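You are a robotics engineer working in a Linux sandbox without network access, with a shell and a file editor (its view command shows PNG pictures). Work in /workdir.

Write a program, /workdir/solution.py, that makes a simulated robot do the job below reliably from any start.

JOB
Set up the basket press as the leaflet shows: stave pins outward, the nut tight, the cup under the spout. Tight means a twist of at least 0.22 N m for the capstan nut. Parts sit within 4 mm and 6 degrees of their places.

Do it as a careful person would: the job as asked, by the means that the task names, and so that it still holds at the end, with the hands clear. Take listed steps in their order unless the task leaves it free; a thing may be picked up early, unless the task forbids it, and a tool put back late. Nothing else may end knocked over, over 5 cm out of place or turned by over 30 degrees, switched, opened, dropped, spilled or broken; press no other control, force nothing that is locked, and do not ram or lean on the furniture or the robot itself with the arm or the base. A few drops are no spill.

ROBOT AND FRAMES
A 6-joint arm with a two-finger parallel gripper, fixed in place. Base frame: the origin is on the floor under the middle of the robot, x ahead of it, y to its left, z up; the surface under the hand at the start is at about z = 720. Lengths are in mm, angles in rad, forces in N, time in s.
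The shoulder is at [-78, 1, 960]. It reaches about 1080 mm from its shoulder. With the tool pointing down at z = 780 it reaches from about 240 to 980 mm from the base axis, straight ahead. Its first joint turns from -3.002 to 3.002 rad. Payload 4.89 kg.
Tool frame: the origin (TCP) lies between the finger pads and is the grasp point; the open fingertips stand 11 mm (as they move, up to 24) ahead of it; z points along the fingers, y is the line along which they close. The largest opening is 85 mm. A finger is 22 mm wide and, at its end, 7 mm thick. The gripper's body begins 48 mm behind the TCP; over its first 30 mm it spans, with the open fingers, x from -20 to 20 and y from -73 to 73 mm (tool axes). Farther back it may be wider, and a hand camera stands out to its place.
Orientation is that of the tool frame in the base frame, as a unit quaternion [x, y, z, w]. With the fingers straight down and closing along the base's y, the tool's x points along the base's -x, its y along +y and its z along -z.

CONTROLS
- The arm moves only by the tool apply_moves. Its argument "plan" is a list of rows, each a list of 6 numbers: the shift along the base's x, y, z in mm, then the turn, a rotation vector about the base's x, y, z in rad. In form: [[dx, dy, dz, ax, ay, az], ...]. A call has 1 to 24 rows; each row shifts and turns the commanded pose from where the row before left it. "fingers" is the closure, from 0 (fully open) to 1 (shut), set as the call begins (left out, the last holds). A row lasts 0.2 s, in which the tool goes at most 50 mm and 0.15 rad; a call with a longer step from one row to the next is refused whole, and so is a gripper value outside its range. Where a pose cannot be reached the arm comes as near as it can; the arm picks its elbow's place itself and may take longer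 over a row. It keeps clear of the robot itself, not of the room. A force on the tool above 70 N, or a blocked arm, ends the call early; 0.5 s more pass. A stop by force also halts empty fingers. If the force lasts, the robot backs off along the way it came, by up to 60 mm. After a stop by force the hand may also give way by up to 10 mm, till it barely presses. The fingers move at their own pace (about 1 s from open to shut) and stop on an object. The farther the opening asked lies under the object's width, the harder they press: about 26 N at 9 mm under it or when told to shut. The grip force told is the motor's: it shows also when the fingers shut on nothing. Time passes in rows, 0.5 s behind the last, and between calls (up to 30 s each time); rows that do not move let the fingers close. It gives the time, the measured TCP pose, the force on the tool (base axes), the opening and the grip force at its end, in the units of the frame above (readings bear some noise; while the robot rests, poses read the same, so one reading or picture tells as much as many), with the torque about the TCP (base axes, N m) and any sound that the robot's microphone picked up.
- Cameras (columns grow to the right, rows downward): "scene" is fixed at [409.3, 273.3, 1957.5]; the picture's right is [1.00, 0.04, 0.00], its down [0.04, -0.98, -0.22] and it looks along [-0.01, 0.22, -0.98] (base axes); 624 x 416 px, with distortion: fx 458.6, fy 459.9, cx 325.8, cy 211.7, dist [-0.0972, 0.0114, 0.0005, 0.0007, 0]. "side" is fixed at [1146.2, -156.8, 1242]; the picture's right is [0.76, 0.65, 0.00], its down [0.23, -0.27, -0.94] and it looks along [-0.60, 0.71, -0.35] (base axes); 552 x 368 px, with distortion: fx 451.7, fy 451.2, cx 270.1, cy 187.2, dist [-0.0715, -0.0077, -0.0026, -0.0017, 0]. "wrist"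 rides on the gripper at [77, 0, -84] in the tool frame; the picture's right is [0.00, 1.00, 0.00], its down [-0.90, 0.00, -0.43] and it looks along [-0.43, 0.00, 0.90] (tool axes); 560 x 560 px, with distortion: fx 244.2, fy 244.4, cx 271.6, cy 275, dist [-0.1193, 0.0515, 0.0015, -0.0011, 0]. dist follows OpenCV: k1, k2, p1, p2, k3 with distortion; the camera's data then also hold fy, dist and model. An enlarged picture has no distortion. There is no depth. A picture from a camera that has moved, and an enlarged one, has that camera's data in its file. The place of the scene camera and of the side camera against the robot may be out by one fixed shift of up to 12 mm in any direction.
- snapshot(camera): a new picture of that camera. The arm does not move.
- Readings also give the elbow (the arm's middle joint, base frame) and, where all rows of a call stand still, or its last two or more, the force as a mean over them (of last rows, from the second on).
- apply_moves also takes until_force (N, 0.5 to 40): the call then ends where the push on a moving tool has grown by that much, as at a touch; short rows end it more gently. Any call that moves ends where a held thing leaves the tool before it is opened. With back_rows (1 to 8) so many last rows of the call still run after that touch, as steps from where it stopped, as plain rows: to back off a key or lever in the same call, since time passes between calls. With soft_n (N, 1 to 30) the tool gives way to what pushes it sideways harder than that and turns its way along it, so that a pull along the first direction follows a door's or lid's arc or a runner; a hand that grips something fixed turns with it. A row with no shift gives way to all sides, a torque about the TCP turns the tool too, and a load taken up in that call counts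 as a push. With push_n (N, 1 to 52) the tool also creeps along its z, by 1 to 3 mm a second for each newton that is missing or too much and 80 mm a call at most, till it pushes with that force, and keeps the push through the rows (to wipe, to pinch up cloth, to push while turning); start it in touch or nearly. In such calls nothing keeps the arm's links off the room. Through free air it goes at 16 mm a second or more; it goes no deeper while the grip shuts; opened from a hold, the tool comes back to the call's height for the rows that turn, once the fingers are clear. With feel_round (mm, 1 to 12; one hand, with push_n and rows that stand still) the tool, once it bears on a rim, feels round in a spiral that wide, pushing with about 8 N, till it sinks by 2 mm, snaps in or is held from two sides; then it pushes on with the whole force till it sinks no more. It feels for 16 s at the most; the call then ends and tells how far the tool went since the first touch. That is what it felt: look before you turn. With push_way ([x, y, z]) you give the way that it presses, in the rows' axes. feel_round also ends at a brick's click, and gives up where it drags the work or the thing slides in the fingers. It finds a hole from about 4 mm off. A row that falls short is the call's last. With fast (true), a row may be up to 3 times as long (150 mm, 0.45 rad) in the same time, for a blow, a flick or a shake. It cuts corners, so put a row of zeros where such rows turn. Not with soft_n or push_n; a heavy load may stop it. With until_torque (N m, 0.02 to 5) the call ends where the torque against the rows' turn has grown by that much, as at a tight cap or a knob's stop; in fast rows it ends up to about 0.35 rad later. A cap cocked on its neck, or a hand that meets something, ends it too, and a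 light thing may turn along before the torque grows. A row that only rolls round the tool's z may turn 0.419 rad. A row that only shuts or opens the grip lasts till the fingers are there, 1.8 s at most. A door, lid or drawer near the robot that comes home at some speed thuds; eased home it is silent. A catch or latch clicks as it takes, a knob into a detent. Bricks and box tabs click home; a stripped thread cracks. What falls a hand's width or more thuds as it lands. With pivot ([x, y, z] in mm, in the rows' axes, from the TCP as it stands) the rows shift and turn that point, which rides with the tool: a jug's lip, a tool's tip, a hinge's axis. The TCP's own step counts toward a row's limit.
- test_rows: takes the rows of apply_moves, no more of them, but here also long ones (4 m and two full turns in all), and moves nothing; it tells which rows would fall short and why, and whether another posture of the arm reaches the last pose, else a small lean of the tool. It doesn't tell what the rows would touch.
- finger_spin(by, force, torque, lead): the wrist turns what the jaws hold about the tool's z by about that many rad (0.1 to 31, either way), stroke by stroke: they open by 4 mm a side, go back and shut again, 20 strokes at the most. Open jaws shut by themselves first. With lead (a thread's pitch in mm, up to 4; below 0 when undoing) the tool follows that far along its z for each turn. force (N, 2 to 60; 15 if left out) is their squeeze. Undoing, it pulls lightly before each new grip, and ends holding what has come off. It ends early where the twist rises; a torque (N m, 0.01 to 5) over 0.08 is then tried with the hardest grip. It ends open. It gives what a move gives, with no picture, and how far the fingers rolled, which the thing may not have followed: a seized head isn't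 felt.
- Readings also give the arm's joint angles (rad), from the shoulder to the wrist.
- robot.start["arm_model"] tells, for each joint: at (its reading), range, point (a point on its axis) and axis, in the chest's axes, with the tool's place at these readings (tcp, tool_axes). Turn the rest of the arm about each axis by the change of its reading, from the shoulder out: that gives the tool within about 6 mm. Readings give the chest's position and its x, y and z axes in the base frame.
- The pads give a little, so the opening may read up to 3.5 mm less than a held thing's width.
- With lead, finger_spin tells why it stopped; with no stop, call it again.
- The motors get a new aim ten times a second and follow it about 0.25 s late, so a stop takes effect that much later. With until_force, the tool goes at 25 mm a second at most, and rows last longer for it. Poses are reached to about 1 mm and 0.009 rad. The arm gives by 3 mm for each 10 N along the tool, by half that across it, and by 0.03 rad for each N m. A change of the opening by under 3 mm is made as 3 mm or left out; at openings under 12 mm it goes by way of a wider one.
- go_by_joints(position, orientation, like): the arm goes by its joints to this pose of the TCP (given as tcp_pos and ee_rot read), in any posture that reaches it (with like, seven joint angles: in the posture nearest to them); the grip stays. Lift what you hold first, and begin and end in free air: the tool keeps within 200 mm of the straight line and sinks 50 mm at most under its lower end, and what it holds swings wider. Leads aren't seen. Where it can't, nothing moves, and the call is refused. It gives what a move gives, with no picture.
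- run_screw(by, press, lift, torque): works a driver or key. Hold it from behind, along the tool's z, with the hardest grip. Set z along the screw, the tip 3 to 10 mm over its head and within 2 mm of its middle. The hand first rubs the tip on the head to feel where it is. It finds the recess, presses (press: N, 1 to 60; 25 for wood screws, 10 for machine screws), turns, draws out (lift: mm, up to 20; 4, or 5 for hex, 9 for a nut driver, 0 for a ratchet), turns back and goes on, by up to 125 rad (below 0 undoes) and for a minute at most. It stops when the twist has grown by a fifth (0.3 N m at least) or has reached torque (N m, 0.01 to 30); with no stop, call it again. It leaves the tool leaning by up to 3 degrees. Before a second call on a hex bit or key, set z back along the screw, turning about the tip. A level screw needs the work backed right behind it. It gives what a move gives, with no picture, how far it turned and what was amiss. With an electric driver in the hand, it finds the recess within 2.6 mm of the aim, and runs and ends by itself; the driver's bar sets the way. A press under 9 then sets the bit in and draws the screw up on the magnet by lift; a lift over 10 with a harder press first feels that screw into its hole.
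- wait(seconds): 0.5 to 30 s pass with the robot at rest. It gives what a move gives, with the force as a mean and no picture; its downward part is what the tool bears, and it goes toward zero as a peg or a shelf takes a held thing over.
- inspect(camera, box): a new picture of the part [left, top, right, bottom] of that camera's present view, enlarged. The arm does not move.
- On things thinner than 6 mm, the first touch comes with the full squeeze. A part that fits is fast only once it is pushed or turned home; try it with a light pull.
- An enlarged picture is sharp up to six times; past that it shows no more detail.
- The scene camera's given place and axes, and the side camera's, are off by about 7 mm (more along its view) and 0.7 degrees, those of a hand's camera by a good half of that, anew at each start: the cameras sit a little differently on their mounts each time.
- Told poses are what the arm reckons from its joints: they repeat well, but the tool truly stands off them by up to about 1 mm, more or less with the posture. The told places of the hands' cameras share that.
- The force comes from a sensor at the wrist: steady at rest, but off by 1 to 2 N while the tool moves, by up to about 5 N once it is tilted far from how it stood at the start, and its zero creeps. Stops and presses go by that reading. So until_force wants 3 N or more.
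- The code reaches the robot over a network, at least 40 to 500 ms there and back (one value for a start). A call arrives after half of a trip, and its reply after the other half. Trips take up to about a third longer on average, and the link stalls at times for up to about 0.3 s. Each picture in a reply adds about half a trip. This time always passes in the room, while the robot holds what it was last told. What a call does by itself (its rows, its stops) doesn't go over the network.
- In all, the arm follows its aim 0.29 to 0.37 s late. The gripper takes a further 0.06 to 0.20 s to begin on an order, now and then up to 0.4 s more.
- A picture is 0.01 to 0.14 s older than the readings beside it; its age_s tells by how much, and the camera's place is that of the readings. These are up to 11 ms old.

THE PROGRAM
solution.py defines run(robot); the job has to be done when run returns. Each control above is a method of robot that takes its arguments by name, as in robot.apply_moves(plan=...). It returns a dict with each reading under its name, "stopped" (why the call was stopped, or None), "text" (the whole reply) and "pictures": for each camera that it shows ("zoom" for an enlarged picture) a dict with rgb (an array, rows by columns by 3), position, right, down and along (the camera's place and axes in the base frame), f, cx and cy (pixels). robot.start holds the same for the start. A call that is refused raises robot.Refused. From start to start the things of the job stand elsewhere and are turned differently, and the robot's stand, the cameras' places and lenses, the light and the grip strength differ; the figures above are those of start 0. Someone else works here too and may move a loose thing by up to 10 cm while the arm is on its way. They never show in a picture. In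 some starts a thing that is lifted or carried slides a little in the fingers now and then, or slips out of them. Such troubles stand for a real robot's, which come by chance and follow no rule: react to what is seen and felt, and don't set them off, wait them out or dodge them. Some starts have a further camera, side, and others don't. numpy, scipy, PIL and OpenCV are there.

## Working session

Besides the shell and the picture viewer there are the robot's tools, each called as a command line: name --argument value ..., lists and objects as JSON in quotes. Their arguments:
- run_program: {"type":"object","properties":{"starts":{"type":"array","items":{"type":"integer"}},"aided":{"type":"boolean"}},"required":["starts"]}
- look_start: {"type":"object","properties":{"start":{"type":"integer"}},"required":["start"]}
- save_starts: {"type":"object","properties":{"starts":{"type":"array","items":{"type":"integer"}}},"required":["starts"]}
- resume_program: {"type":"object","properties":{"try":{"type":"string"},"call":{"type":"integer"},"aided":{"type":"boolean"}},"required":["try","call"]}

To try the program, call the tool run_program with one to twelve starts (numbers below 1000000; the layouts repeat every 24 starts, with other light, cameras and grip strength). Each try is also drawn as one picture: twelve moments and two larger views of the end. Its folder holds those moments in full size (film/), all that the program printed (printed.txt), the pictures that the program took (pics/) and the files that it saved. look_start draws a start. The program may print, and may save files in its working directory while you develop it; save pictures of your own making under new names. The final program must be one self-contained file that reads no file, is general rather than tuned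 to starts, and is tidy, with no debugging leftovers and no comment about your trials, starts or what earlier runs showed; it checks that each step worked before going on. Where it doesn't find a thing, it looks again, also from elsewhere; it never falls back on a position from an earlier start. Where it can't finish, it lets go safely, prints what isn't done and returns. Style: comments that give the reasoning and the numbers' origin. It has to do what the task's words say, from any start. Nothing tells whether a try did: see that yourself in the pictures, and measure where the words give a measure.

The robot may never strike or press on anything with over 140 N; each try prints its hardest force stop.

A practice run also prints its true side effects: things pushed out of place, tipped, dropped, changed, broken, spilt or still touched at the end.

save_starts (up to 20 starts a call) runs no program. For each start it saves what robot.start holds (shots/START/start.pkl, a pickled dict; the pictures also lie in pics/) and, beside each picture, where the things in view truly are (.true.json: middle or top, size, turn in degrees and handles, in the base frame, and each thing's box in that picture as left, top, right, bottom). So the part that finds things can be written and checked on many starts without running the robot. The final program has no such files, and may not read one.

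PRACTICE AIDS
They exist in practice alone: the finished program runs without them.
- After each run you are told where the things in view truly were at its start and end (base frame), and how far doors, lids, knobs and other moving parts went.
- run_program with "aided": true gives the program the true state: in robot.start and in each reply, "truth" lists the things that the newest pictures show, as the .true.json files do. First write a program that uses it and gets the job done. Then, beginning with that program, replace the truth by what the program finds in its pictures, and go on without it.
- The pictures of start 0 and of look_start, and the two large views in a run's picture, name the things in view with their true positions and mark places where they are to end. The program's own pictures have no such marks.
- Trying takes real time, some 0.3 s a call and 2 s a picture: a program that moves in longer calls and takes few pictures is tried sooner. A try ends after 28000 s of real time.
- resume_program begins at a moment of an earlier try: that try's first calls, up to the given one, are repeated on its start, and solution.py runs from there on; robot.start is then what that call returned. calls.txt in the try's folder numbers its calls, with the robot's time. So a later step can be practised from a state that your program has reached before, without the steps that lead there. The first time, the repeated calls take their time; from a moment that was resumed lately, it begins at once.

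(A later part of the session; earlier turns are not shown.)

```bash
cd /workdir/dev; cat src/50_plan.py
```

```text
# ---------------------------------------------------------------------------------- planning

class Thing:
    def __init__(self, kind, frame):
        self.kind, self.shape, self.frame = kind, SHAPES[kind], frame
        self.slot = None  # its place in the press, once it is there

    @property
    def middle(self):
        return carry(self.frame, self.shape.middle)

    @property
    def standing(self):
        """Whether it stands on the table the right way up."""
        return tilt_of(self.frame) < 3 * DEG and abs(self.frame[2, 3] - TABLE) < 2


class Bench:
    """What is known of the press and of the things round it."""

    def __init__(self, press, things=()):
        self.press, self.things = press, list(things)

    def solids(self, *left_out):
        return [(PRESS, self.press)] + [(t.shape, t.frame) for t in self.things if t not in left_out]

    def loose(self, kind=None):
        return [t for t in self.things if t.slot is None and t.kind in ([kind] if kind else ORDER)]

    def missing(self, kind):
        return COUNTS[kind] - sum(t.kind == kind for t in self.things)

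    def open_slots(self, kind):
        taken = [t.slot for t in self.things if t.kind == kind and t.slot is not None]
        return [slot for alike in slots(kind) if not any(np.allclose(a, b) for a in alike for b in taken) for slot in alike]

    def sits_in(self, thing, slot, shift=2.8, angle=4 * DEG):
        """The task allows 4 mm and 6 degrees; the rest is left for the error of measuring."""
        goal = self.press @ slot
        off, turned = thing.middle - carry(goal, thing.shape.middle), turn_between(goal, thing.frame)
        if thing.kind == "nut":  # it counts as placed anywhere on the thread
            off[2] = max(0, off[2] - ENTRIES["nut"][3])
        return length(off) < shift and length(turned[:2 if thing.kind in ("disc", "nut", "cup") else 3]) < angle

    def astray(self, thing):
        """Whether a loose thing lies on the press's tray, or on what is in it."""
        points = carry(inverse(self.press) @ thing.frame, thing.shape.cloud)
        return ((length(points[:, :2]) < 100) & (points[:, 2] > TRAY_FLOOR - 2)).any()

    def vacant(self, point):
        return all(length(point - t.middle) > 20 for t in self.things)

    def room(self, tcp, gap, solids):
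        """Clearance of hand and arm from the table, the walls and the solids; 12 mm counts as plenty."""
        hand, arm = hand_at(round(gap)), links(tcp)
        x, y, z = carry(inverse(self.press) @ tcp, hand.corners).T
        jug = np.max([JUG_CORNER[0] - x, JUG_CORNER[1] - y, z - JUG_CORNER[2]], 0).min()
        # The table's height is sure, so the hand needs less there; the walls and the links are not.
        reach = LINK_RADIUS + 10
        links_x, links_y, links_z = carry(inverse(self.press), arm).T
        least = min(12.0, 3 * z.min(), x.min() - BENCH[0] - 20, BENCH[3] - y.max() - 20, jug,
                    min(links_x.min() - BENCH[0], BENCH[3] - links_y.max(), links_z.min()) - reach)
        to_tool, near = inverse(tcp), [np.zeros((0, 3))]
        for shape, frame in solids:
            middle = carry(frame, shape.middle)
            if length(arm - middle).min() < shape.radius + reach + 12:
                least = min(least, length(carry(frame, shape.cloud[::7]) - arm[:, None]).min() - reach)
            if length(carry(to_tool, middle) - (0, 0, -60)) < shape.radius + 240:
                points = shape.cloud[shape.cloud @ frame[2, :3] + frame[2, 3] > TABLE + z.min() - 12]
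                points = carry(to_tool @ frame, points)
                near.append(points[((points > hand.corners.min(0) - 12) & (points < hand.corners.max(0) + 12)).all(1)])
        return min(least, hand.distance(np.concatenate(near)))


ORDER = ("bag", "stave", "hoop", "plate", "block", "disc", "nut", "cup")

# Where the pads may meet a part, 10 mm up from their ends: the point between them, the line they
# close along, the width there, a cost, and whether the part can go into the press held so.
HOLDS = {
    "bag": [*[((x, 9.3 + width / 2, 32), Y, width, abs(x) / 10, abs(x) < 25) for x, width in
              ((0, 48), (-16, 48), (16, 48), (-20, 47.6), (20, 47.6), (-30, 45), (30, 45), (-37, 42), (37, 42))],
            ((0, 33, 15), Y, 47.6, 1, False), *[((0, y, 23.4), Z, 46.8, 1, False) for y in (25, 33, 44)]],
    "stave": [((0, 0, 85), Y, 10, 0, True), *[((0, 0, z), X, 34, abs(z - 60) / 20, False) for z in (82, 65, 49, 30, 14)],
              *[((0, 0, z), Y, 10, abs(z - 60) / 20, False) for z in (45, 28, 12)]],
    "hoop": [*[((x, 0, 12), Y, 12.4, 0, True) for x in (-91, 91)],
             *[(side * 77 * way + 12 * Z, way, 2.5, 2, False) for way in ROUND[2:-1] for side in (-1, 1)]],
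    "plate": [*[((x, 28.15, 24), Y, 15.5, abs(x) / 10, True) for x in (0, -8, 8, -14, 14, -20, 20)],
              ((0, 33.3, 8), Y, 50, 2, False), *[((x, 28, 14), Z, 28, 2, False) for x in (0, -28, 28)]],
    "block": [*[((x, 0, 18), Y, 25.8, abs(x) / 10, True) for x in (0, -10, 10, -16, 16, -22, 22, -28, 28)],
              *[((x, 0, 15), Z, 30.2, 1 + abs(x) / 20, False) for x in (0, -25, 25)], ((0, 0, 12), Y, 25.8, 0, False)],
    "disc": [*[((0, 0, 20), way, 31, 0, True) for way in ROUND], *[((0, 0, 3.5), way, 60, 1, False) for way in ROUND]],
    "nut": [((0, 0, 21), Y, 32, 0, True), ((0, 0, 10), Y, 32, 1, False), *[((0, y, 13.5), Z, 27, 1, False) for y in (-8, 0, 8)],
            *[((x, 0, 17), np.roll(way, 1), 9.8, 4, False) for x in (-30, 30) for way in ROUND[::2]]],
    "cup": [*[((0, 0, 30), way, 54.5, 0, True) for way in ROUND], *[((0, 0, 14), way, 52, 1, False) for way in ROUND]],
}


class Grip:
    """One way to hold a part: the TCP in the part's frame, with the pads closed on it."""

    def __init__(self, shape, local, width, cost, fits, margin):
        self.shape, self.local, self.width, self.cost, self.fits = shape, local, width, cost, fits
        self.wide = width + 2 * margin  # opening on the way to the part
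        self.slack = width + 5  # opening that lets it go

    def sound(self):
        """Whether each pad has 50 square mm of the part before it, and nothing else of the hand meets it."""
        to_tool = inverse(self.local)
        (x, y, z), facing = carry(to_tool, self.shape.face).T, self.shape.normal @ to_tool[1, :3]
        padded = (np.abs(x) < 11) & (np.abs(z + 19 - tip_reach(self.width)) < 19) & (np.abs(np.abs(y) - self.width / 2) < 3)
        return (min((padded & (side * facing > 0.8)).sum() for side in (-1, 1)) >= 3
                and hand_at(round(self.slack)).distance(carry(to_tool, self.shape.cloud)) > 0.9)


@functools.lru_cache(maxsize=None)
def grips(kind):
    found = []
    for point, closing, width, cost, fits in HOLDS[kind]:
        start = -Z if abs(closing[2]) < 0.5 else X
        for side, angle, shallow in itertools.product((-1, 1), np.arange(-180, 180, 7.5) * DEG, range(0, 7 if fits else 14, 3)):
            along = turn(closing * angle) @ start
            axes = np.c_[np.cross(side * closing, along), side * closing, along]
            local = pose(point - along * (tip_reach(width) - 10 + shallow), axes)
            found += [Grip(SHAPES[kind], local, width, cost + shallow / 3 + more, fits, margin) for margin, more in ((8, 0), (4, 1.5))]
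    return found


def slots(kind):
    """The places of a kind in the press frame, as the leaflet shows them. Each is a list of the
    poses that look the same."""
    halves, any_way = (0, np.pi), np.arange(0, 360, 15) * DEG
    return {
        "bag": [[level(0, 0, STEEL_FLOOR, a)] for a in halves],
        "stave": [[level(yaw=a - np.pi / 2) @ level(0, POCKET_RADIUS, TRAY_FLOOR)] for a in POCKETS],
        "hoop": [[level(0, 0, 144.2, a) for a in halves]],  # on the pins
        "plate": [[level(0, 0, 140, a)] for a in halves],
        "block": [[level(x, 0, 168, a + np.pi / 2) for a in halves] for x in (-22, 22)],
        "disc": [[level(0, 0, 198, a) for a in any_way]],
        "nut": [[level(0, 0, 217, a) for a in any_way]],
        "cup": [[level(RING_X, 0, BOARD_TOP, a) for a in any_way]],
    }[kind]


# For each kind: the gate by which it enters, as a distance outward from its seat and a height over
# it; the height of the opening that it has to find; the height under which it has found it; and
# the shifts (along its own x and y) that are tried in turn if it lands on the rim.
RING = [(0, 0)] + [(r * np.cos(a), r * np.sin(a)) for r in (1.6, 3.2) for a in np.arange(0, 360, 60) * DEG]
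POCKET = [(0, 0), (1.5, 0), (-1.5, 0), (0, 0.9), (0, -0.9), (3, 0), (-3, 0),  # a pocket takes 1.2 and 0.9 mm either way
          (1.6, 0.9), (-1.6, 0.9), (1.6, -0.9), (-1.6, -0.9), (4.6, 0), (-4.6, 0)]
ENTRIES = {
    "bag": (14, 26, 8, 3.5, [(0, 0), (0, 2)]),
    "stave": (46, 26, 18.5, 10, POCKET),
    "hoop": (0, 50, 26, 3.5, RING),
    "plate": (12, 50, 4, 3.5, RING[:7]),
    "block": (12, 42, 4, 3.5, RING[:1]),
    "disc": (0, 58, 37, 3.5, RING),
    "nut": (0, 39, 18, 13, RING),  # it sinks 8 mm on to the spindle before its thread meets the spindle's
    "cup": (60, 8, 1, 3.5, RING[:1]),
}

MOST_LEAN, MOST_CANT = 68 * DEG, 0.89  # of the fingers from straight down; sine of the closing line's slope
LIFT = 110.0  # the hand looks at a part from this far over its grip, which clears the standing staves


def strain(tcp):
    """How awkward a grip pose is for the arm and the camera; infinite if it is out of reach."""
    cost = (lean_of(tcp) / (25 * DEG)) ** 2 + 3 * np.maximum(0, tcp[..., 2, 0])  # from below, the camera sees little
    sound = (lean_of(tcp) < MOST_LEAN) & (np.abs(tcp[..., 2, 1]) < MOST_CANT)
    for rise in (0, LIFT):
        _, bend, roll = joints(shifted(tcp, rise * UP))
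        sound &= (bend > 0) & (np.abs(roll) < ROLL_LIMIT - 0.12)
        cost += 5 * np.maximum(0, 0.5 - bend) + 5 * np.maximum(0, bend - 2.6)
    return np.where(sound, cost, np.inf)


def way_in(tcp):
    """The steepest way to a grip pose on which the open pads pass either side of the part."""
    return unit(UP - tcp[2, 1] * tcp[:3, 1])


def crowding(bench, tcp, gap, solids):
    """A cost for the want of room at a grip pose and on the way to it."""
    room = 12.0
    for back in (0, 20, 50):
        room = min(room, bench.room(shifted(tcp, back * way_in(tcp)), gap, solids))
        if room < 1.5:
            return np.inf
    return (12 / room - 1) * 0.8


def cheapest(costs, extra, patience=200):
    """The index with the least costs[index] + extra(*index), or None. extra is slow and never below 0,
    so the search ends when so many further tries have brought nothing better."""
    best, least, left = None, np.inf, 25 * patience
    for flat in np.argsort(costs, axis=None):
        if costs.flat[flat] >= least or not left:
            break
        index, left = np.unravel_index(flat, costs.shape), left - 1
        cost = costs[index] + extra(*index)
        if cost < least:
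            best, least, left = index, cost, patience
    return best


def grip_costs(frames, options):
    """For each pose of a part and each grip: the cost, infinite beyond reach or where the hand meets the table."""
    tcps = np.asarray(frames)[:, None] @ np.array([grip.local for grip in options])
    widths, lowest = np.array([round(grip.width) for grip in options]), np.zeros(tcps.shape[:2])
    for width in set(widths):
        lowest[:, widths == width] = (tcps[:, widths == width, 2, :3] @ hand_at(width).hull.T).min(-1)
    clear = lowest + tcps[..., 2, 3] > TABLE + 0.9
    costs = np.full(clear.shape, np.inf)
    costs[clear] = strain(tcps[clear])
    return costs + [grip.cost for grip in options]


def taking(bench, things, options):
    """A function that tells the crowding where things[i] is taken by options[j]."""
    @functools.lru_cache(maxsize=None)
    def at_pick(i, j):
        thing, grip = things[i], options[j]
        return crowding(bench, thing.frame @ grip.local, grip.wide, bench.solids(thing)) if grip.sound else np.inf
    return at_pick


def gate_of(bench, kind, goal):
    """The pose from which a part enters its place."""
    outward, height = ENTRIES[kind][:2]
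    away = unit((carry(goal, SHAPES[kind].middle) - bench.press[:3, 3]) * (1, 1, 0))
    return shifted(goal, outward * away + height * UP)


def plan_transfer(bench, things, goals):
    """The best (thing, grip, goal) that takes one of the things to one of the goals, or None."""
    kind = things[0].kind
    options = [grip for grip in grips(kind) if grip.fits]
    picks, places = grip_costs([t.frame for t in things], options), grip_costs(goals, options)
    gates = np.array([shifted(gate_of(bench, kind, goal), 40 * UP) for goal in goals])
    for j, grip in enumerate(options):
        if np.isfinite(places[:, j]).any():
            places[~reachable(gates @ grip.local), j] = np.inf
    at_pick, known = taking(bench, things, options), {}

    def at_place(k, j):
        tcp = goals[k] @ options[j].local
        key = np.int32(np.round(tcp * 100)).tobytes()  # a round part gives the same pose in many ways
        if key not in known:
            # The fingers go in shut. Should they nudge a neighbour as they open, that is towards its own place.
            known[key] = crowding(bench, tcp, options[j].width, bench.solids(*things))
        return known[key]

    @functools.lru_cache(maxsize=None)
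    def best_goal(j):
        best = cheapest(places[:, j], lambda k: at_place(k, j), 3)
        return (best[0], places[best[0], j] - places[:, j].min() + at_place(best[0], j)) if best else (None, np.inf)

    best = cheapest(picks + places.min(0), lambda i, j: at_pick(i, j) + (at_pick(i, j) < np.inf and best_goal(j)[1]))
    return best and (things[best[0]], options[best[1]], goals[best_goal(best[1])[0]])


def free_spots(bench, thing, count=8):
    """Places on the table, in easy reach and near the thing, that lie well away from everything else."""
    grid = np.array([(x, y, 0) for x in np.arange(BENCH[0] + 150, BENCH[1] - 200, 15.0)
                     for y in np.arange(BENCH[2] + 30, BENCH[3] - 150, 15.0)])
    free = grid[:, 1] - BENCH[2]
    points = carry(bench.press, grid)
    for shape, frame in bench.solids(thing):
        free = np.minimum(free, KDTree(carry(frame, shape.cloud[::3])[:, :2]).query(points[:, :2])[0])
    free -= length((thing.shape.hull - thing.shape.middle)[:, :2]).max()
    distance = length(points[:, :2] - SHOULDER[:2])
    merit = np.minimum(free, 90) - 0.5 * np.maximum(np.abs(distance - 620) - 120, 0) - 0.1 * length(points - thing.middle)
    merit[free < 12] = -np.inf
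    spots = []
    while len(spots) < count and merit.max() > -np.inf:
        spots.append(points[merit.argmax()])
        merit[length(points - spots[-1]) < 60] = -np.inf
    return spots


@functools.lru_cache(maxsize=None)
def landings(kind):
    """Ways in a part's frame that may point down as it is let go on the table, the height of its
    middle of weight then, and a cost: for its fall, and for the work left if it doesn't end upright."""
    shape, rests = SHAPES[kind], np.array([-Z, *RESTS[kind]])
    arms = shape.hull - shape.face.mean(0)
    steps = np.arange(800)  # a golden spiral spreads these over the sphere, 7 degrees apart
    ways = np.r_[unit(rests), Rotation.from_euler("yz", np.c_[np.arccos(1 - (steps + 0.5) / 400), 2.39996 * steps]).apply(Z)]
    ends = ways
    for _ in range(400):  # it rolls over its lowest corner till its middle of weight can sink no more
        corner = arms[(ends @ arms.T).argmax(1)]
        ends = unit(ends - 0.008 * unit(corner - ends * (corner * ends).sum(1, keepdims=True)))
    tilts = np.arccos(-ends[:, 2])
    sure = (np.abs(tilts - tilts[:, None]) * (ways @ ways.T > np.cos(11 * DEG))).max(1) < 0.5
    falls = (ways @ arms.T).max(1) - (ends @ arms.T).max(1)
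    costs = np.where(tilts < 0.1, 0, 15 + 20 * tilts) + np.where(falls < 0.1, 0, 4 + falls / 4)
    keep = sure | (np.arange(len(ways)) < len(rests))
    return ways[keep], (shape.hull @ ways[keep].T).max(0), costs[keep]


def releases(kind, grip):
    """For each of the landings: the cost of letting the part go so from a grip, and how far over
    the table that has to be for the hand to stay clear of it."""
    ways, depths, costs = landings(kind)
    down = ways @ grip.local[:3, :3]
    rises = np.maximum(0, (down @ hand_at(round(grip.slack)).hull.T).max(1) + ways @ grip.local[:3, 3] + 1.5 - depths)
    leans = np.arccos(np.clip(down[:, 2], -1, 1))
    sound = (leans < MOST_LEAN - 2 * DEG) & (np.abs(down[:, 1]) < MOST_CANT) & (rises < (0.01 if kind == "stave" else 20))
    return np.where(sound, costs + (leans / (25 * DEG)) ** 2 + 3 * np.maximum(0, -down[:, 0]) + 2 * np.sqrt(rises), np.inf), rises


def on_spots(shape, axes, spots):
    """Poses of a shape that is turned so, then in any way about the vertical, and touches the table on a spot."""
    axes = turn(np.outer(np.arange(0, 360, 20) * DEG, UP)) @ axes
    under = (axes @ shape.middle) * (1, 1, 0) + np.outer((shape.hull @ axes[:, 2].T).min(0), UP)
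    return pose(np.array(spots)[:, None] - under, axes).reshape(-1, 4, 4)


def plan_aside(bench, thing, goals=None, held=None):
    """A (grip, pose) that puts a thing on a free spot: upright if it can be, else as nearly so as it can,
    and turned so that it can go on to one of the goals. held is the grip by which it is in the hand already."""
    kind, spots, others = thing.kind, free_spots(bench, thing), bench.solids(thing)
    if not spots:
        return None
    usable = [(0, held)]
    if not held:
        options = grips(kind)
        costs, at_pick = grip_costs([thing.frame], options)[0], taking(bench, [thing], options)
        totals = np.array([cost + (cost < np.inf and releases(kind, grip)[0].min()) for cost, grip in zip(costs, options)])
        roomy = ((costs[j] + at_pick(0, j), options[j]) for j in np.argsort(totals)[:np.isfinite(totals).sum()])
        usable = itertools.islice((entry for entry in roomy if entry[0] < np.inf), 30)
    choices = []
    for cost, grip in usable:
        later, rises = releases(kind, grip)
        for k in np.argsort(later)[:3]:
            frames = shifted(on_spots(thing.shape, facing_down(landings(kind)[0][k]), spots), rises[k] * UP)
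            choices.append((grip, frames, cost + later[k] + grip_costs(frames, [grip])[:, 0] / 2 + np.arange(len(frames)) / 40))
    onward = {}

    def extra(i, k):
        grip, moved = choices[i][0], Thing(kind, choices[i][1][k])
        cost, key = crowding(bench, moved.frame @ grip.local, grip.slack, others), np.int32(np.round(moved.frame * 20)).tobytes()
        if cost < np.inf and goals is not None and moved.standing and key not in onward:
            trial = Bench(bench.press, [t for t in bench.things if t is not thing])
            onward[key] = 0 if len(onward) < 25 and plan_transfer(trial, [moved], goals) else 15
        return cost + onward.get(key, 0)

    best = choices and cheapest(np.array([choice[2] for choice in choices]), extra)
    return best and (choices[best[0]][0], choices[best[0]][1][best[1]])


def plan_drag(bench, thing):
    """A tool pose whose shut fingertips rest on a thing, and a shift that draws it farther into the clear; or None."""
    points, others = carry(thing.frame, thing.shape.cloud), bench.solids(thing)
    near = KDTree(np.concatenate([carry(frame, shape.cloud) for shape, frame in others]))
    shifts = turn(np.outer(np.arange(0, 360, 15) * DEG, UP))[:, None, :, 0] * np.arange(4, 70, 4.0)[:, None]
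    moved = points[::3] + shifts[:, :, None]
    apart = np.minimum(near.query(moved, distance_upper_bound=25)[0], 25)
    blocked = np.maximum.accumulate((apart < 2.5).sum(2), 1) > (near.query(points[::3])[0] < 2.5).sum() + 2
    blocked |= carry(inverse(bench.press), thing.middle + shifts)[..., 1] < BENCH[2] + 40
    merits = np.where(blocked, -np.inf, apart.mean(2) + apart.min(2) - length(shifts) / 40)
    shift = shifts[np.unravel_index(merits.argmax(), merits.shape)]
    top = points[np.argmax(points[:, 2] - 0.5 * length((points - thing.middle)[:, :2]))]
    axes = np.concatenate([tool_axes(np.arange(0, 360, 15) * DEG, tilt * DEG) for tilt in (0, 15, 30)])
    tcps = pose(top + 2 * UP - axes[:, :, 2] * tip_reach(0), axes)
    best = cheapest(strain(tcps) + strain(shifted(tcps, shift)),
                    lambda k: crowding(bench, tcps[k], 0, others) + crowding(bench, shifted(tcps[k], shift), 0, others))
    return best and merits.max() > -np.inf and (tcps[best[0]], shift)


class Terrain:
    """The height of the bench and of what is on it, widened by margins, for planning how a part
    is carried. A part is carried low, over bare table where it can be, so that a fall does no harm."""

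    CELL = 2.5
    CORNER = np.array([BENCH[0] - 50, BENCH[2] - 600])
    HEADROOM = 20.0  # twice the farthest that a part slides in the fingers

    def __init__(self, bench, load):
        self.press = bench.press
        x, y = np.meshgrid(np.arange(self.CORNER[0], BENCH[1] + 100, self.CELL),
                           np.arange(self.CORNER[1], BENCH[3] + 50, self.CELL), indexing="ij")
        room = np.float32(JUG_CORNER[2] * ((x > JUG_CORNER[0]) & (y > JUG_CORNER[1])))
        sure = self._heights(room, bench.solids(load, *bench.loose(), *[t for t in bench.things if t.kind not in ORDER]))
        loose = self._heights(room, [(t.shape, t.frame) for t in bench.things if t is not load and t.slot is None])
        self.near = np.maximum(self._widened(sure, 7), self._widened(loose, 16))
        self.far = self._widened(self.near, LINK_RADIUS)
        for heights, margin in ((self.near, 15), (self.far, LINK_RADIUS + 5)):
            heights[(x < BENCH[0] + margin) | (y > BENCH[3] - margin)] = 999  # the walls

    def _cells(self, points):
        cells = np.int32((carry(inverse(self.press), points)[..., :2] - self.CORNER) / self.CELL)
        return cells[..., 0], cells[..., 1]

    def _heights(self, room, solids):
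        heights = room.copy()
        for shape, frame in solids:
            points = carry(frame, shape.cloud)
            i, j = self._cells(points)
            np.maximum.at(heights, (i.clip(0, len(room) - 1), j.clip(0, room.shape[1] - 1)), points[:, 2] - TABLE)
        return heights

    def _widened(self, heights, by):
        return cv2.dilate(heights, cv2.getStructuringElement(cv2.MORPH_ELLIPSE, (2 * round(by / self.CELL) + 1,) * 2))

    def _under(self, heights, points):
        i, j = self._cells(points)
        return TABLE + heights[i.clip(0, len(heights) - 1), j.clip(0, heights.shape[1] - 1)]

    def lifted(self, tcps, part, hand):
        """The poses, each as low as the part's points, the hand's and the arm's links can go."""
        rises = []
        for chunk in np.array_split(tcps, len(tcps) // 200 + 1):
            needs = [self._under(heights, points) + margin - points[..., 2] for heights, points, margin in (
                (self.near, carry(chunk, part), self.HEADROOM), (self.near, carry(chunk, hand), 10),
                (self.far, links(chunk), LINK_RADIUS + 10))]
            rises.append(np.concatenate(needs, 1).max(1))
        return shifted(tcps, np.outer(np.concatenate(rises), UP))

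    def route(self, start, end, part, hand):
        """Poses of the tool from over one pose to over another, or None if the arm reaches no way.
        part and hand are points in the tool frame."""
        middle = (part.min(0) + part.max(0)) / 2
        ends = carry(np.array([start, end]), [middle])[:, 0]
        first, last = attitude(start, ends[0]), attitude(end, ends[1])

        def poses_at(places, shares):
            axes = axes_at(places, first + np.outer(shares, last - first))
            return self.lifted(pose(places - axes @ middle, axes), part, hand)

        def share_at(places):
            gone, left = (np.maximum(length((places - e)[:, :2]) - 15, 1e-6) for e in ends)
            return gone / (gone + left)

        step = 15.0
        grid = np.stack(np.meshgrid(np.arange(BENCH[0] + 40, BENCH[1] - 40, step),
                                    np.arange(BENCH[2] + 10, BENCH[3] - 40, step), [0.0], indexing="ij"), -1)[:, :, 0]
        places = carry(self.press, grid.reshape(-1, 3))
        tcps = poses_at(places, share_at(places))
        fall = carry(tcps, part[::8])[..., 2].min(1) - TABLE
        # The harm of a fall grows with its height, and near the table's edge or the press.
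        harm = (1 + fall / 40 + 30 * np.maximum(0, 1 - (grid[..., 1].ravel() - BENCH[2]) / (110 + fall))
                + 2 * (length(grid.reshape(-1, 3)) < 150))
        harm += 1e3 * ~reachable(tcps) + 60 * np.maximum(0, 0.6 - joints(shifted(tcps, 25 * UP))[1])
        a, b = KDTree(places).query_pairs(2.3 * step, output_type="ndarray").T
        costs = length(np.c_[places[a] - places[b], fall[a] - fall[b]]) * (harm[a] + harm[b])
        source, target = (length((places - e)[:, :2]).argmin() for e in ends)
        before = dijkstra(sparse.csr_matrix((costs, (a, b)), (len(places),) * 2), False, target, True)[1]
        nodes = [source]
        while nodes[-1] != target:
            nodes.append(before[nodes[-1]])
        way = np.r_[ends[:1], places[nodes[1:-1]], ends[1:]]
        along = np.r_[0, np.cumsum(length(np.diff(way[:, :2], axis=0)) + 1e-6)]
        marks = np.linspace(0, 1, int(along[-1] / 3 + length(last - first) / 0.03) + 2)
        way = np.c_[np.interp(marks * along[-1], along, way[:, 0]), np.interp(marks * along[-1], along, way[:, 1]), 0 * marks + TABLE]
        tcps = poses_at(way, share_at(way) if length((ends[1] - ends[0])[:2]) > 60 else marks)
        # Hold each height for 12 mm either way, as the arm cuts corners, and climb no steeper than 2 in 1.
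        heights = np.maximum(carry(tcps, [middle])[:, 0, 2], np.where(marks == 0, ends[0, 2], 0) + np.where(marks == 1, ends[1, 2], 0))
        apart = np.abs(marks - marks[:, None]) * along[-1]
        rises = (heights - 2 * np.maximum(apart - 12, 0)).max(1) - carry(tcps, [middle])[:, 0, 2]
        tcps = shifted(tcps, np.outer(rises, UP))
        return list(tcps) if reachable(tcps).all() else None
```

```bash
cd /workdir/dev; head -300 src/60_job.py
```

```text
# ----------------------------------------------------------------------------------- the job

SAFE = TABLE + 275  # nothing on the bench is higher: the leaflet's top is at 268, the spindle's at 235
# The least likeness of a thing that is taken for found. A bag's edges are soft and its shape varies.
SURE = dict.fromkeys(COUNTS, 0.45) | {"bag": 0.33, "rack": 0.3, "leaflet": 0.3}
TILES = [(x, y, 0) for y, way in ((-150, 1), (30, -1), (210, 1)) for x in np.arange(-540, 540, 175)[::way]]  # of the bench
PITCH = 1.75  # the spindle is an M12
TIGHT = 0.32  # N m: the task's 0.22, with room for the thread's drag (0.04) and the sensor's noise


def viewpoint(point, distance, heading=0.0):
    """A tool pose whose camera looks at a point about as steeply as the arm's reach allows."""
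    for tilt, swing in sorted(itertools.product(range(-15, 46, 5), (0, -45, 45, -90, 90, -135, 135)),
                              key=lambda option: abs(option[0]) + abs(option[1]) / 10):
        axes = tool_axes(wrap(bearing(point) + heading + swing * DEG), tilt * DEG)
        sight = axes @ (-0.1, 0, 0.995)  # the middle of the picture's upper half, which the fingers leave free
        tcp = pose(point - distance * sight - axes @ CAMERA[:3, 3], axes)
        tcp[2, 3] = max(tcp[2, 3], SAFE + 30)
        if reachable(tcp):
            return tcp
    return within_reach(tcp)


def side_view(point, azimuth, bench):
    """A tool pose whose camera looks at a point from one side, 30 degrees off the vertical if the arm can."""
    for slant, spin in itertools.product(np.array([30, 20, 10, 0]) * DEG, np.array([0, 60, -60, 120, -120]) * DEG):
        yaw = azimuth + np.pi + spin
        eye = point + 330 * (turn(UP * azimuth) @ (np.sin(slant), 0, np.cos(slant)))
        for tilt in np.array([10, 25, 40]) * DEG:
            axes = tool_axes(yaw, tilt)
            tcp = pose(eye - axes @ CAMERA[:3, 3], axes)
            tcp[2, 3] = max(tcp[2, 3], SAFE + 30)
            seen = carry(inverse(tcp @ CAMERA), point)
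            if reachable(tcp) and abs(seen[0]) < 0.5 * seen[2] and -0.7 * seen[2] < seen[1] < -0.2 * seen[2] and bench.room(tcp, FULL_GAP, []) > 5:
                return tcp
    return viewpoint(point, 400)


class Job:
    def __init__(self, robot):
        self.robot, self.arm = robot, Arm(robot)
        self.eyes = Eyes(self.arm)
        self.bench = None
        self.load, self.grip = None, None  # the thing in the hand
        self.held, self.seen = None, None  # its pose in the tool frame: as reckoned, and as the camera shows it
        self.doubts = []  # places where things may no longer be as they were seen
        self.seeds = itertools.count()
        self.stuck = -1  # counts the times that a part couldn't be taken
        self.tight = False

    # ---- moving

    def check(self, stopped):
        """Take in how a move ended."""
        if self.load:
            self.load.frame = self.arm.tcp @ self.held
            if abs(self.arm.gap - self.grip.width) > 4 or "left the tool" in (stopped or ""):
                thing, self.load = self.load, None
                self.forget(thing)
                raise Trouble(f"the {thing.kind} has left the fingers")
        if stopped:
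            self.doubts.append(self.arm.tcp[:3, 3])
            raise Trouble("the hand met something on its way")

    def travel(self, goal, gap=None):
        """Up, over everything, and down to a pose."""
        points = hand_at(0).corners
        if self.load:
            points = np.r_[points, carry(self.held, self.load.shape.hull)]
        under = max(-(points @ end[2, :3]).min() for end in (self.arm.tcp, goal))
        self.check(self.arm.follow(arc(self.arm.tcp, goal, SAFE + under), gap))

    def approach(self, goal):
        """Move gently to a pose; a touch counts as arriving if it comes in the last 2 mm."""
        stopped = self.arm.move(goal, until_force=5)
        self.check(stopped if length(self.arm.tcp[:3, 3] - goal[:3, 3]) > 2 else None)

    def retreat(self):
        """Take the open hand off a part, and up."""
        self.check(self.arm.move(shifted(self.arm.tcp, 30 * way_in(self.arm.tcp)), 6))
        self.check(self.arm.move(within_reach(shifted(self.arm.tcp, 70 * UP)), 30))

    # ---- finding things

    def find_press(self):
        """Find the press in the scene picture; if the arm hides it there, from another stance."""
        for swing in (0, 0.9, -1.8, 0.9):
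            about_base = level(*SHOULDER) @ level(yaw=swing) @ level(*-SHOULDER)
            if swing:
                self.travel(about_base @ self.arm.tcp)
            place, redness = spot_tray(View(self.robot.snapshot(camera="scene")["pictures"]["scene"]))
            if redness > 0.15 and self.measure_press(place):
                return
        raise GiveUp("the press isn't found")

    def measure_press(self, place):
        """Calibrate the wrist camera on the press, from four sides; False if it isn't at that place."""
        heading, views, frames = bearing(place), [], []
        for spin, ahead, side, height in ((2.3, 70, -60, 410), (0.8, 130, 60, 390), (-0.8, 0, -60, 420), (-2.3, 70, 60, 400)):
            axes = tool_axes(heading + spin)
            eye = place + turn(UP * (heading + spin)) @ (-ahead, side, height)
            self.travel(within_reach(pose(eye - axes @ CAMERA[:3, 3], axes)), FULL_GAP)
            view = self.eyes.look(place + 70 * UP, 165)
            place, redness = spot_tray(view)
            if redness < 0.15:
                return False
            if frames:
                frame = level(*place, yaw_of(frames[-1]))
            else:
                frame = sweep(PRESS, level(*place), [view], 4, 2, np.arange(0, 360, 3) * DEG)
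            frame = sweep(PRESS, frame, [view], 6, 1.5, (-0.03, 0, 0.03))
            frames.append(refine(PRESS, frame, [view], spread=(20, 20, 8, 1e-6, 1e-6, 0.1)))
            views.append(view)
        press, mount, _ = calibrate(views, frames)
        if edge_support(PRESS, press, views)[0] < 0.45:
            return False
        self.bench, self.eyes.mount = Bench(press), mount
        return True

    def survey_bench(self):
        press, views = self.bench.press, []
        for point in carry(press, TILES):
            self.travel(viewpoint(point, 440), FULL_GAP)
            views.append(self.eyes.look(point, 250))
        if not any(self.eyes.blue):
            # The table's blue is the bluest half of what the bench shows.
            grid = carry(press, [(x, y, 0) for x in np.arange(*BENCH[:2], 15) for y in np.arange(BENCH[2], 200, 15)])
            hues = np.concatenate([View.read(v.hue, v.project(grid)[v.inside(v.project(grid))]) for v in views])
            self.eyes.blue = np.median(hues[hues[:, 0] < np.percentile(hues[:, 0], 60)], 0)
            views = [v.tinted(self.eyes.blue) for v in views]
        top = TopView(views, press, (BENCH[0] + 20, BENCH[1] - 20, BENCH[2] - 10, BENCH[3] - 60))
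        for kind in COUNTS:
            if self.bench.missing(kind):
                self.detect(top, kind)
        return views

    def views_round(self, point, reach):
        """Pictures of a place from six sides and from above."""
        views = []
        for azimuth in bearing(point) + np.pi + np.arange(-150, 151, 60) * DEG:
            self.travel(side_view(point, azimuth, self.bench), FULL_GAP)
            views.append(self.eyes.look(point, reach))
        self.travel(viewpoint(point, 380))
        return views + [self.eyes.look(point, reach)]

    def detect(self, top, kind):
        """Add the missing things of a kind that the views show standing on the table."""
        shape = SHAPES[kind]
        rest = pose(-shape.middle * (1, 1, 0))
        yaws = {"rack": [0], "leaflet": np.arange(-14, 15), "disc": [0], "cup": [0]}.get(kind)
        step = np.clip(250 / shape.radius, 3, 10)
        yaws = np.arange(0, 360 if kind in ("bag", "plate", "stave") else 180, step) if yaws is None else yaws
        found = []
        for _, frame in top.candidates(kind, rest, np.array(yaws) * DEG, COUNTS[kind] + 3):
            if self.bench.vacant(carry(frame, shape.middle)):
                found.append(fit(kind, frame, top.views, self.bench.solids(), 3.0, np.array([-0.5, 0, 0.5]) * step * DEG))
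        for frame, score in sorted(found, key=lambda f: -f[1]):
            thing = Thing(kind, frame)
            if self.bench.missing(kind) and score > SURE[kind] and self.bench.vacant(thing.middle):
                self.bench.things.append(thing)

    def locate(self, thing):
        """Measure a level thing from where the hand is; False if it isn't there."""
        view = self.eyes.look_at(thing.shape, thing.frame, 20)
        frame, score = fit(thing.kind, thing.frame, [view], self.bench.solids(thing), 4.0, np.array([-4, 0, 4]) * DEG)
        if score > SURE[thing.kind]:
            thing.frame = frame
        return score > SURE[thing.kind]

    def forget(self, thing):
        self.bench.things.remove(thing)
        self.doubts.append(thing.middle)

    def review(self, point):
        """Check the things round a point against new pictures, then seek there whatever is missing."""
        bench, point = self.bench, point * (1, 1, 0) + (TABLE + 30) * UP
        views = self.views_round(point, 170)
        doubted = self.take_stock(views, point)
        found = {}
        for _ in range(sum(map(bench.missing, ORDER))):
            for kind in ORDER:
                if bench.missing(kind) and kind not in found:
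                    found[kind] = seek(kind, views, bench.solids(), point, 190, next(self.seeds))
            kind = max(found, key=lambda k: found[k][1] - SURE[k], default=None)
            if kind is None or found[kind][1] < SURE[kind]:
                break
            thing = Thing(kind, found.pop(kind)[0])
            thing.slot = next((slot for slot in bench.open_slots(kind) if bench.sits_in(thing, slot)), None)
            bench.things.append(thing)
            # What was found near it, or not at all, may show better now that it is known.
            found = {k: (frame, score) for k, (frame, score) in found.items() if score > SURE[k]
                     and length(carry(frame, SHAPES[k].middle) - thing.middle) > thing.shape.radius + SHAPES[k].radius}
        # A thing that shows poorly, but nowhere else, is still where it was.
        for score, thing in doubted:
            if score > 0.15 and bench.missing(thing.kind) and bench.vacant(thing.middle):
                bench.things.append(thing)

    def take_stock(self, views, point):
        """Measure the things round a point anew. Those that don't show as they should are struck
        off and returned, with their likeness. What lies under a later layer of the press can't move."""
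        bench, doubted = self.bench, []
        layer = max([ORDER.index(t.kind) for t in bench.things if t.slot is not None and t.kind != "cup"], default=0)
        for thing in bench.things:
            if thing.kind not in ORDER[0 if thing.slot is None else layer:] or length((thing.middle - point)[:2]) > 210:
                continue
            others = bench.solids(thing)
            if edge_support(thing.shape, thing.frame, views, others)[1] > 0.6 * thing.shape.crease.sum():
                frame = refine(thing.shape, thing.frame, views, others, (2, 2, 0.3, 0.005, 0.005, 0.05))
                score = likeness(thing.kind, frame, views, others)
                if score < SURE[thing.kind] - (0.05 if thing.slot is None else 0.15):
                    doubted.append((score, thing))
                elif thing.standing:
                    thing.frame = level(*frame[:2, 3], TABLE, yaw_of(frame))
                else:
                    thing.frame = frame
                    if thing.slot is not None and not bench.sits_in(thing, thing.slot, 3.5, 5 * DEG):
                        thing.slot = None
        bench.things = [t for t in bench.things if all(t is not other for _, other in doubted)]
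        return sorted(doubted, key=lambda entry: -entry[0])

    def search(self, kind):
        """Look the whole bench over for a missing part, then closely at the likeliest places."""
        views, sightings = self.survey_bench(), []
        for point in carry(self.bench.press, TILES) if self.bench.missing(kind) else []:
            near = sorted((v for v in views if v.inside(v.project(point), 20)), key=lambda v: length(v.eye - point))[:5]
            sightings.append(seek(kind, near, self.bench.solids(), point, 120, next(self.seeds)))
        places = [carry(frame, SHAPES[kind].middle) for frame, _ in sorted(sightings, key=lambda entry: -entry[1])]
        for place in [*places[:3], self.bench.press[:3, 3]]:
            if self.bench.missing(kind):
                self.review(place)

    # ---- handling

    def pads(self):
        """Frame between the pads, with z along the closing line."""
        return self.arm.tcp @ pose((0, 0, tip_reach(self.arm.gap) - 10), np.c_[Z, X, Y])

    def carry_to(self, frame, step=45.0, **options):
        """Move the held part straight to a pose."""
        self.check(self.arm.move(frame @ inverse(self.held), step, **options))

    def carry_over(self, frame):
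        """Carry the held part across the bench, to over a pose."""
        part = carry(self.held, np.r_[self.load.shape.hull, thinned(self.load.shape.cloud, 8.0)])
        goal = frame @ inverse(self.held)
        way = Terrain(self.bench, self.load).route(self.arm.tcp, goal, part, hand_at(round(self.arm.gap)).skin)
        if way is None:
            self.travel(goal)
        else:
            self.check(self.arm.follow(line(self.arm.tcp, way[0], 20) + way[:1] + paced(way, 25)))

    def pick(self, thing, grip):
        goal = thing.frame @ grip.local
        self.travel(shifted(goal, 50 * way_in(goal) + (LIFT - 50) * UP), grip.wide)
        if tilt_of(thing.frame) < 1 * DEG:
            planned = thing.frame
            if not self.locate(thing):
                self.forget(thing)
                raise Trouble(f"the {thing.kind} isn't where it was")
            goal = thing.frame @ grip.local
            if length(turn_between(planned, thing.frame)) > 0.3 or self.bench.room(goal, grip.wide, self.bench.solids(thing)) < 0.5:
                raise Trouble(f"the {thing.kind} needs another grip")
        self.check(self.arm.move(shifted(goal, 50 * way_in(goal) + (LIFT - 60) * UP)))
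        self.check(self.arm.follow(line(self.arm.tcp, shifted(goal, 50 * way_in(goal))) + [shifted(goal, 8 * way_in(goal))], until_force=5))
        self.approach(goal)
        self.arm.grasp(0)
        if abs(self.arm.gap - grip.width) > 3:
            missed = self.arm.gap
            self.arm.grasp(max(grip.wide, missed + 8))
            self.forget(thing)
            self.retreat()
            raise Trouble(f"the fingers closed to {missed} mm on the {thing.kind}")
        # The pads centre the part and square it up; along them it stays where it was seen.
        pads, meant = self.pads(), self.arm.tcp @ inverse(grip.local)
        off = inverse(pads) @ thing.frame @ inverse(meant) @ pads
        start = pads @ level(*off[:2, 3], 0, yaw_of(off)) @ inverse(pads) @ meant
        view = self.eyes.look_at(thing.shape, start, 20)
        seen = refine(thing.shape.fine, start, [view], self.bench.solids(thing), TAKEN, 1.5, pads)
        self.load, self.grip = thing, grip
        self.held, self.seen = inverse(self.arm.tcp) @ start, inverse(self.arm.tcp) @ seen
        self.carry_to(shifted(start, 8 * UP), 4)

    def check_load(self):
        """See how the part sits in the fingers now. One picture tells a slide far better than a
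        pose, so it is held against the one taken as the fingers closed."""
        shape, tcp, pads = self.load.shape.fine, self.arm.tcp, self.pads()
        view, others = self.eyes.look_at(shape, tcp @ self.seen, 20), self.bench.solids(self.load)
        before = refine(shape, tcp @ self.seen, [view], others, SIDEWAYS, 1.5, pads)
        now = slid(shape, before, view, pads, others)
        if now is not None:
            self.held = inverse(tcp) @ now @ inverse(before) @ tcp @ self.held
        now = before if now is None else now
        # Across the pads the picture is the better guide.
        off = inverse(pads) @ tcp @ self.held @ inverse(now) @ pads
        self.held = inverse(tcp) @ pads @ level(*off[:2, 3], 0, yaw_of(off)) @ inverse(pads) @ now
        self.seen = inverse(tcp) @ now

    def local_press(self):
        """The press as it shows from here, which takes out the arm's error in this posture."""
        press, view = self.bench.press, self.eyes.look(self.bench.press[:3, 3] + 80 * UP, 110)
```

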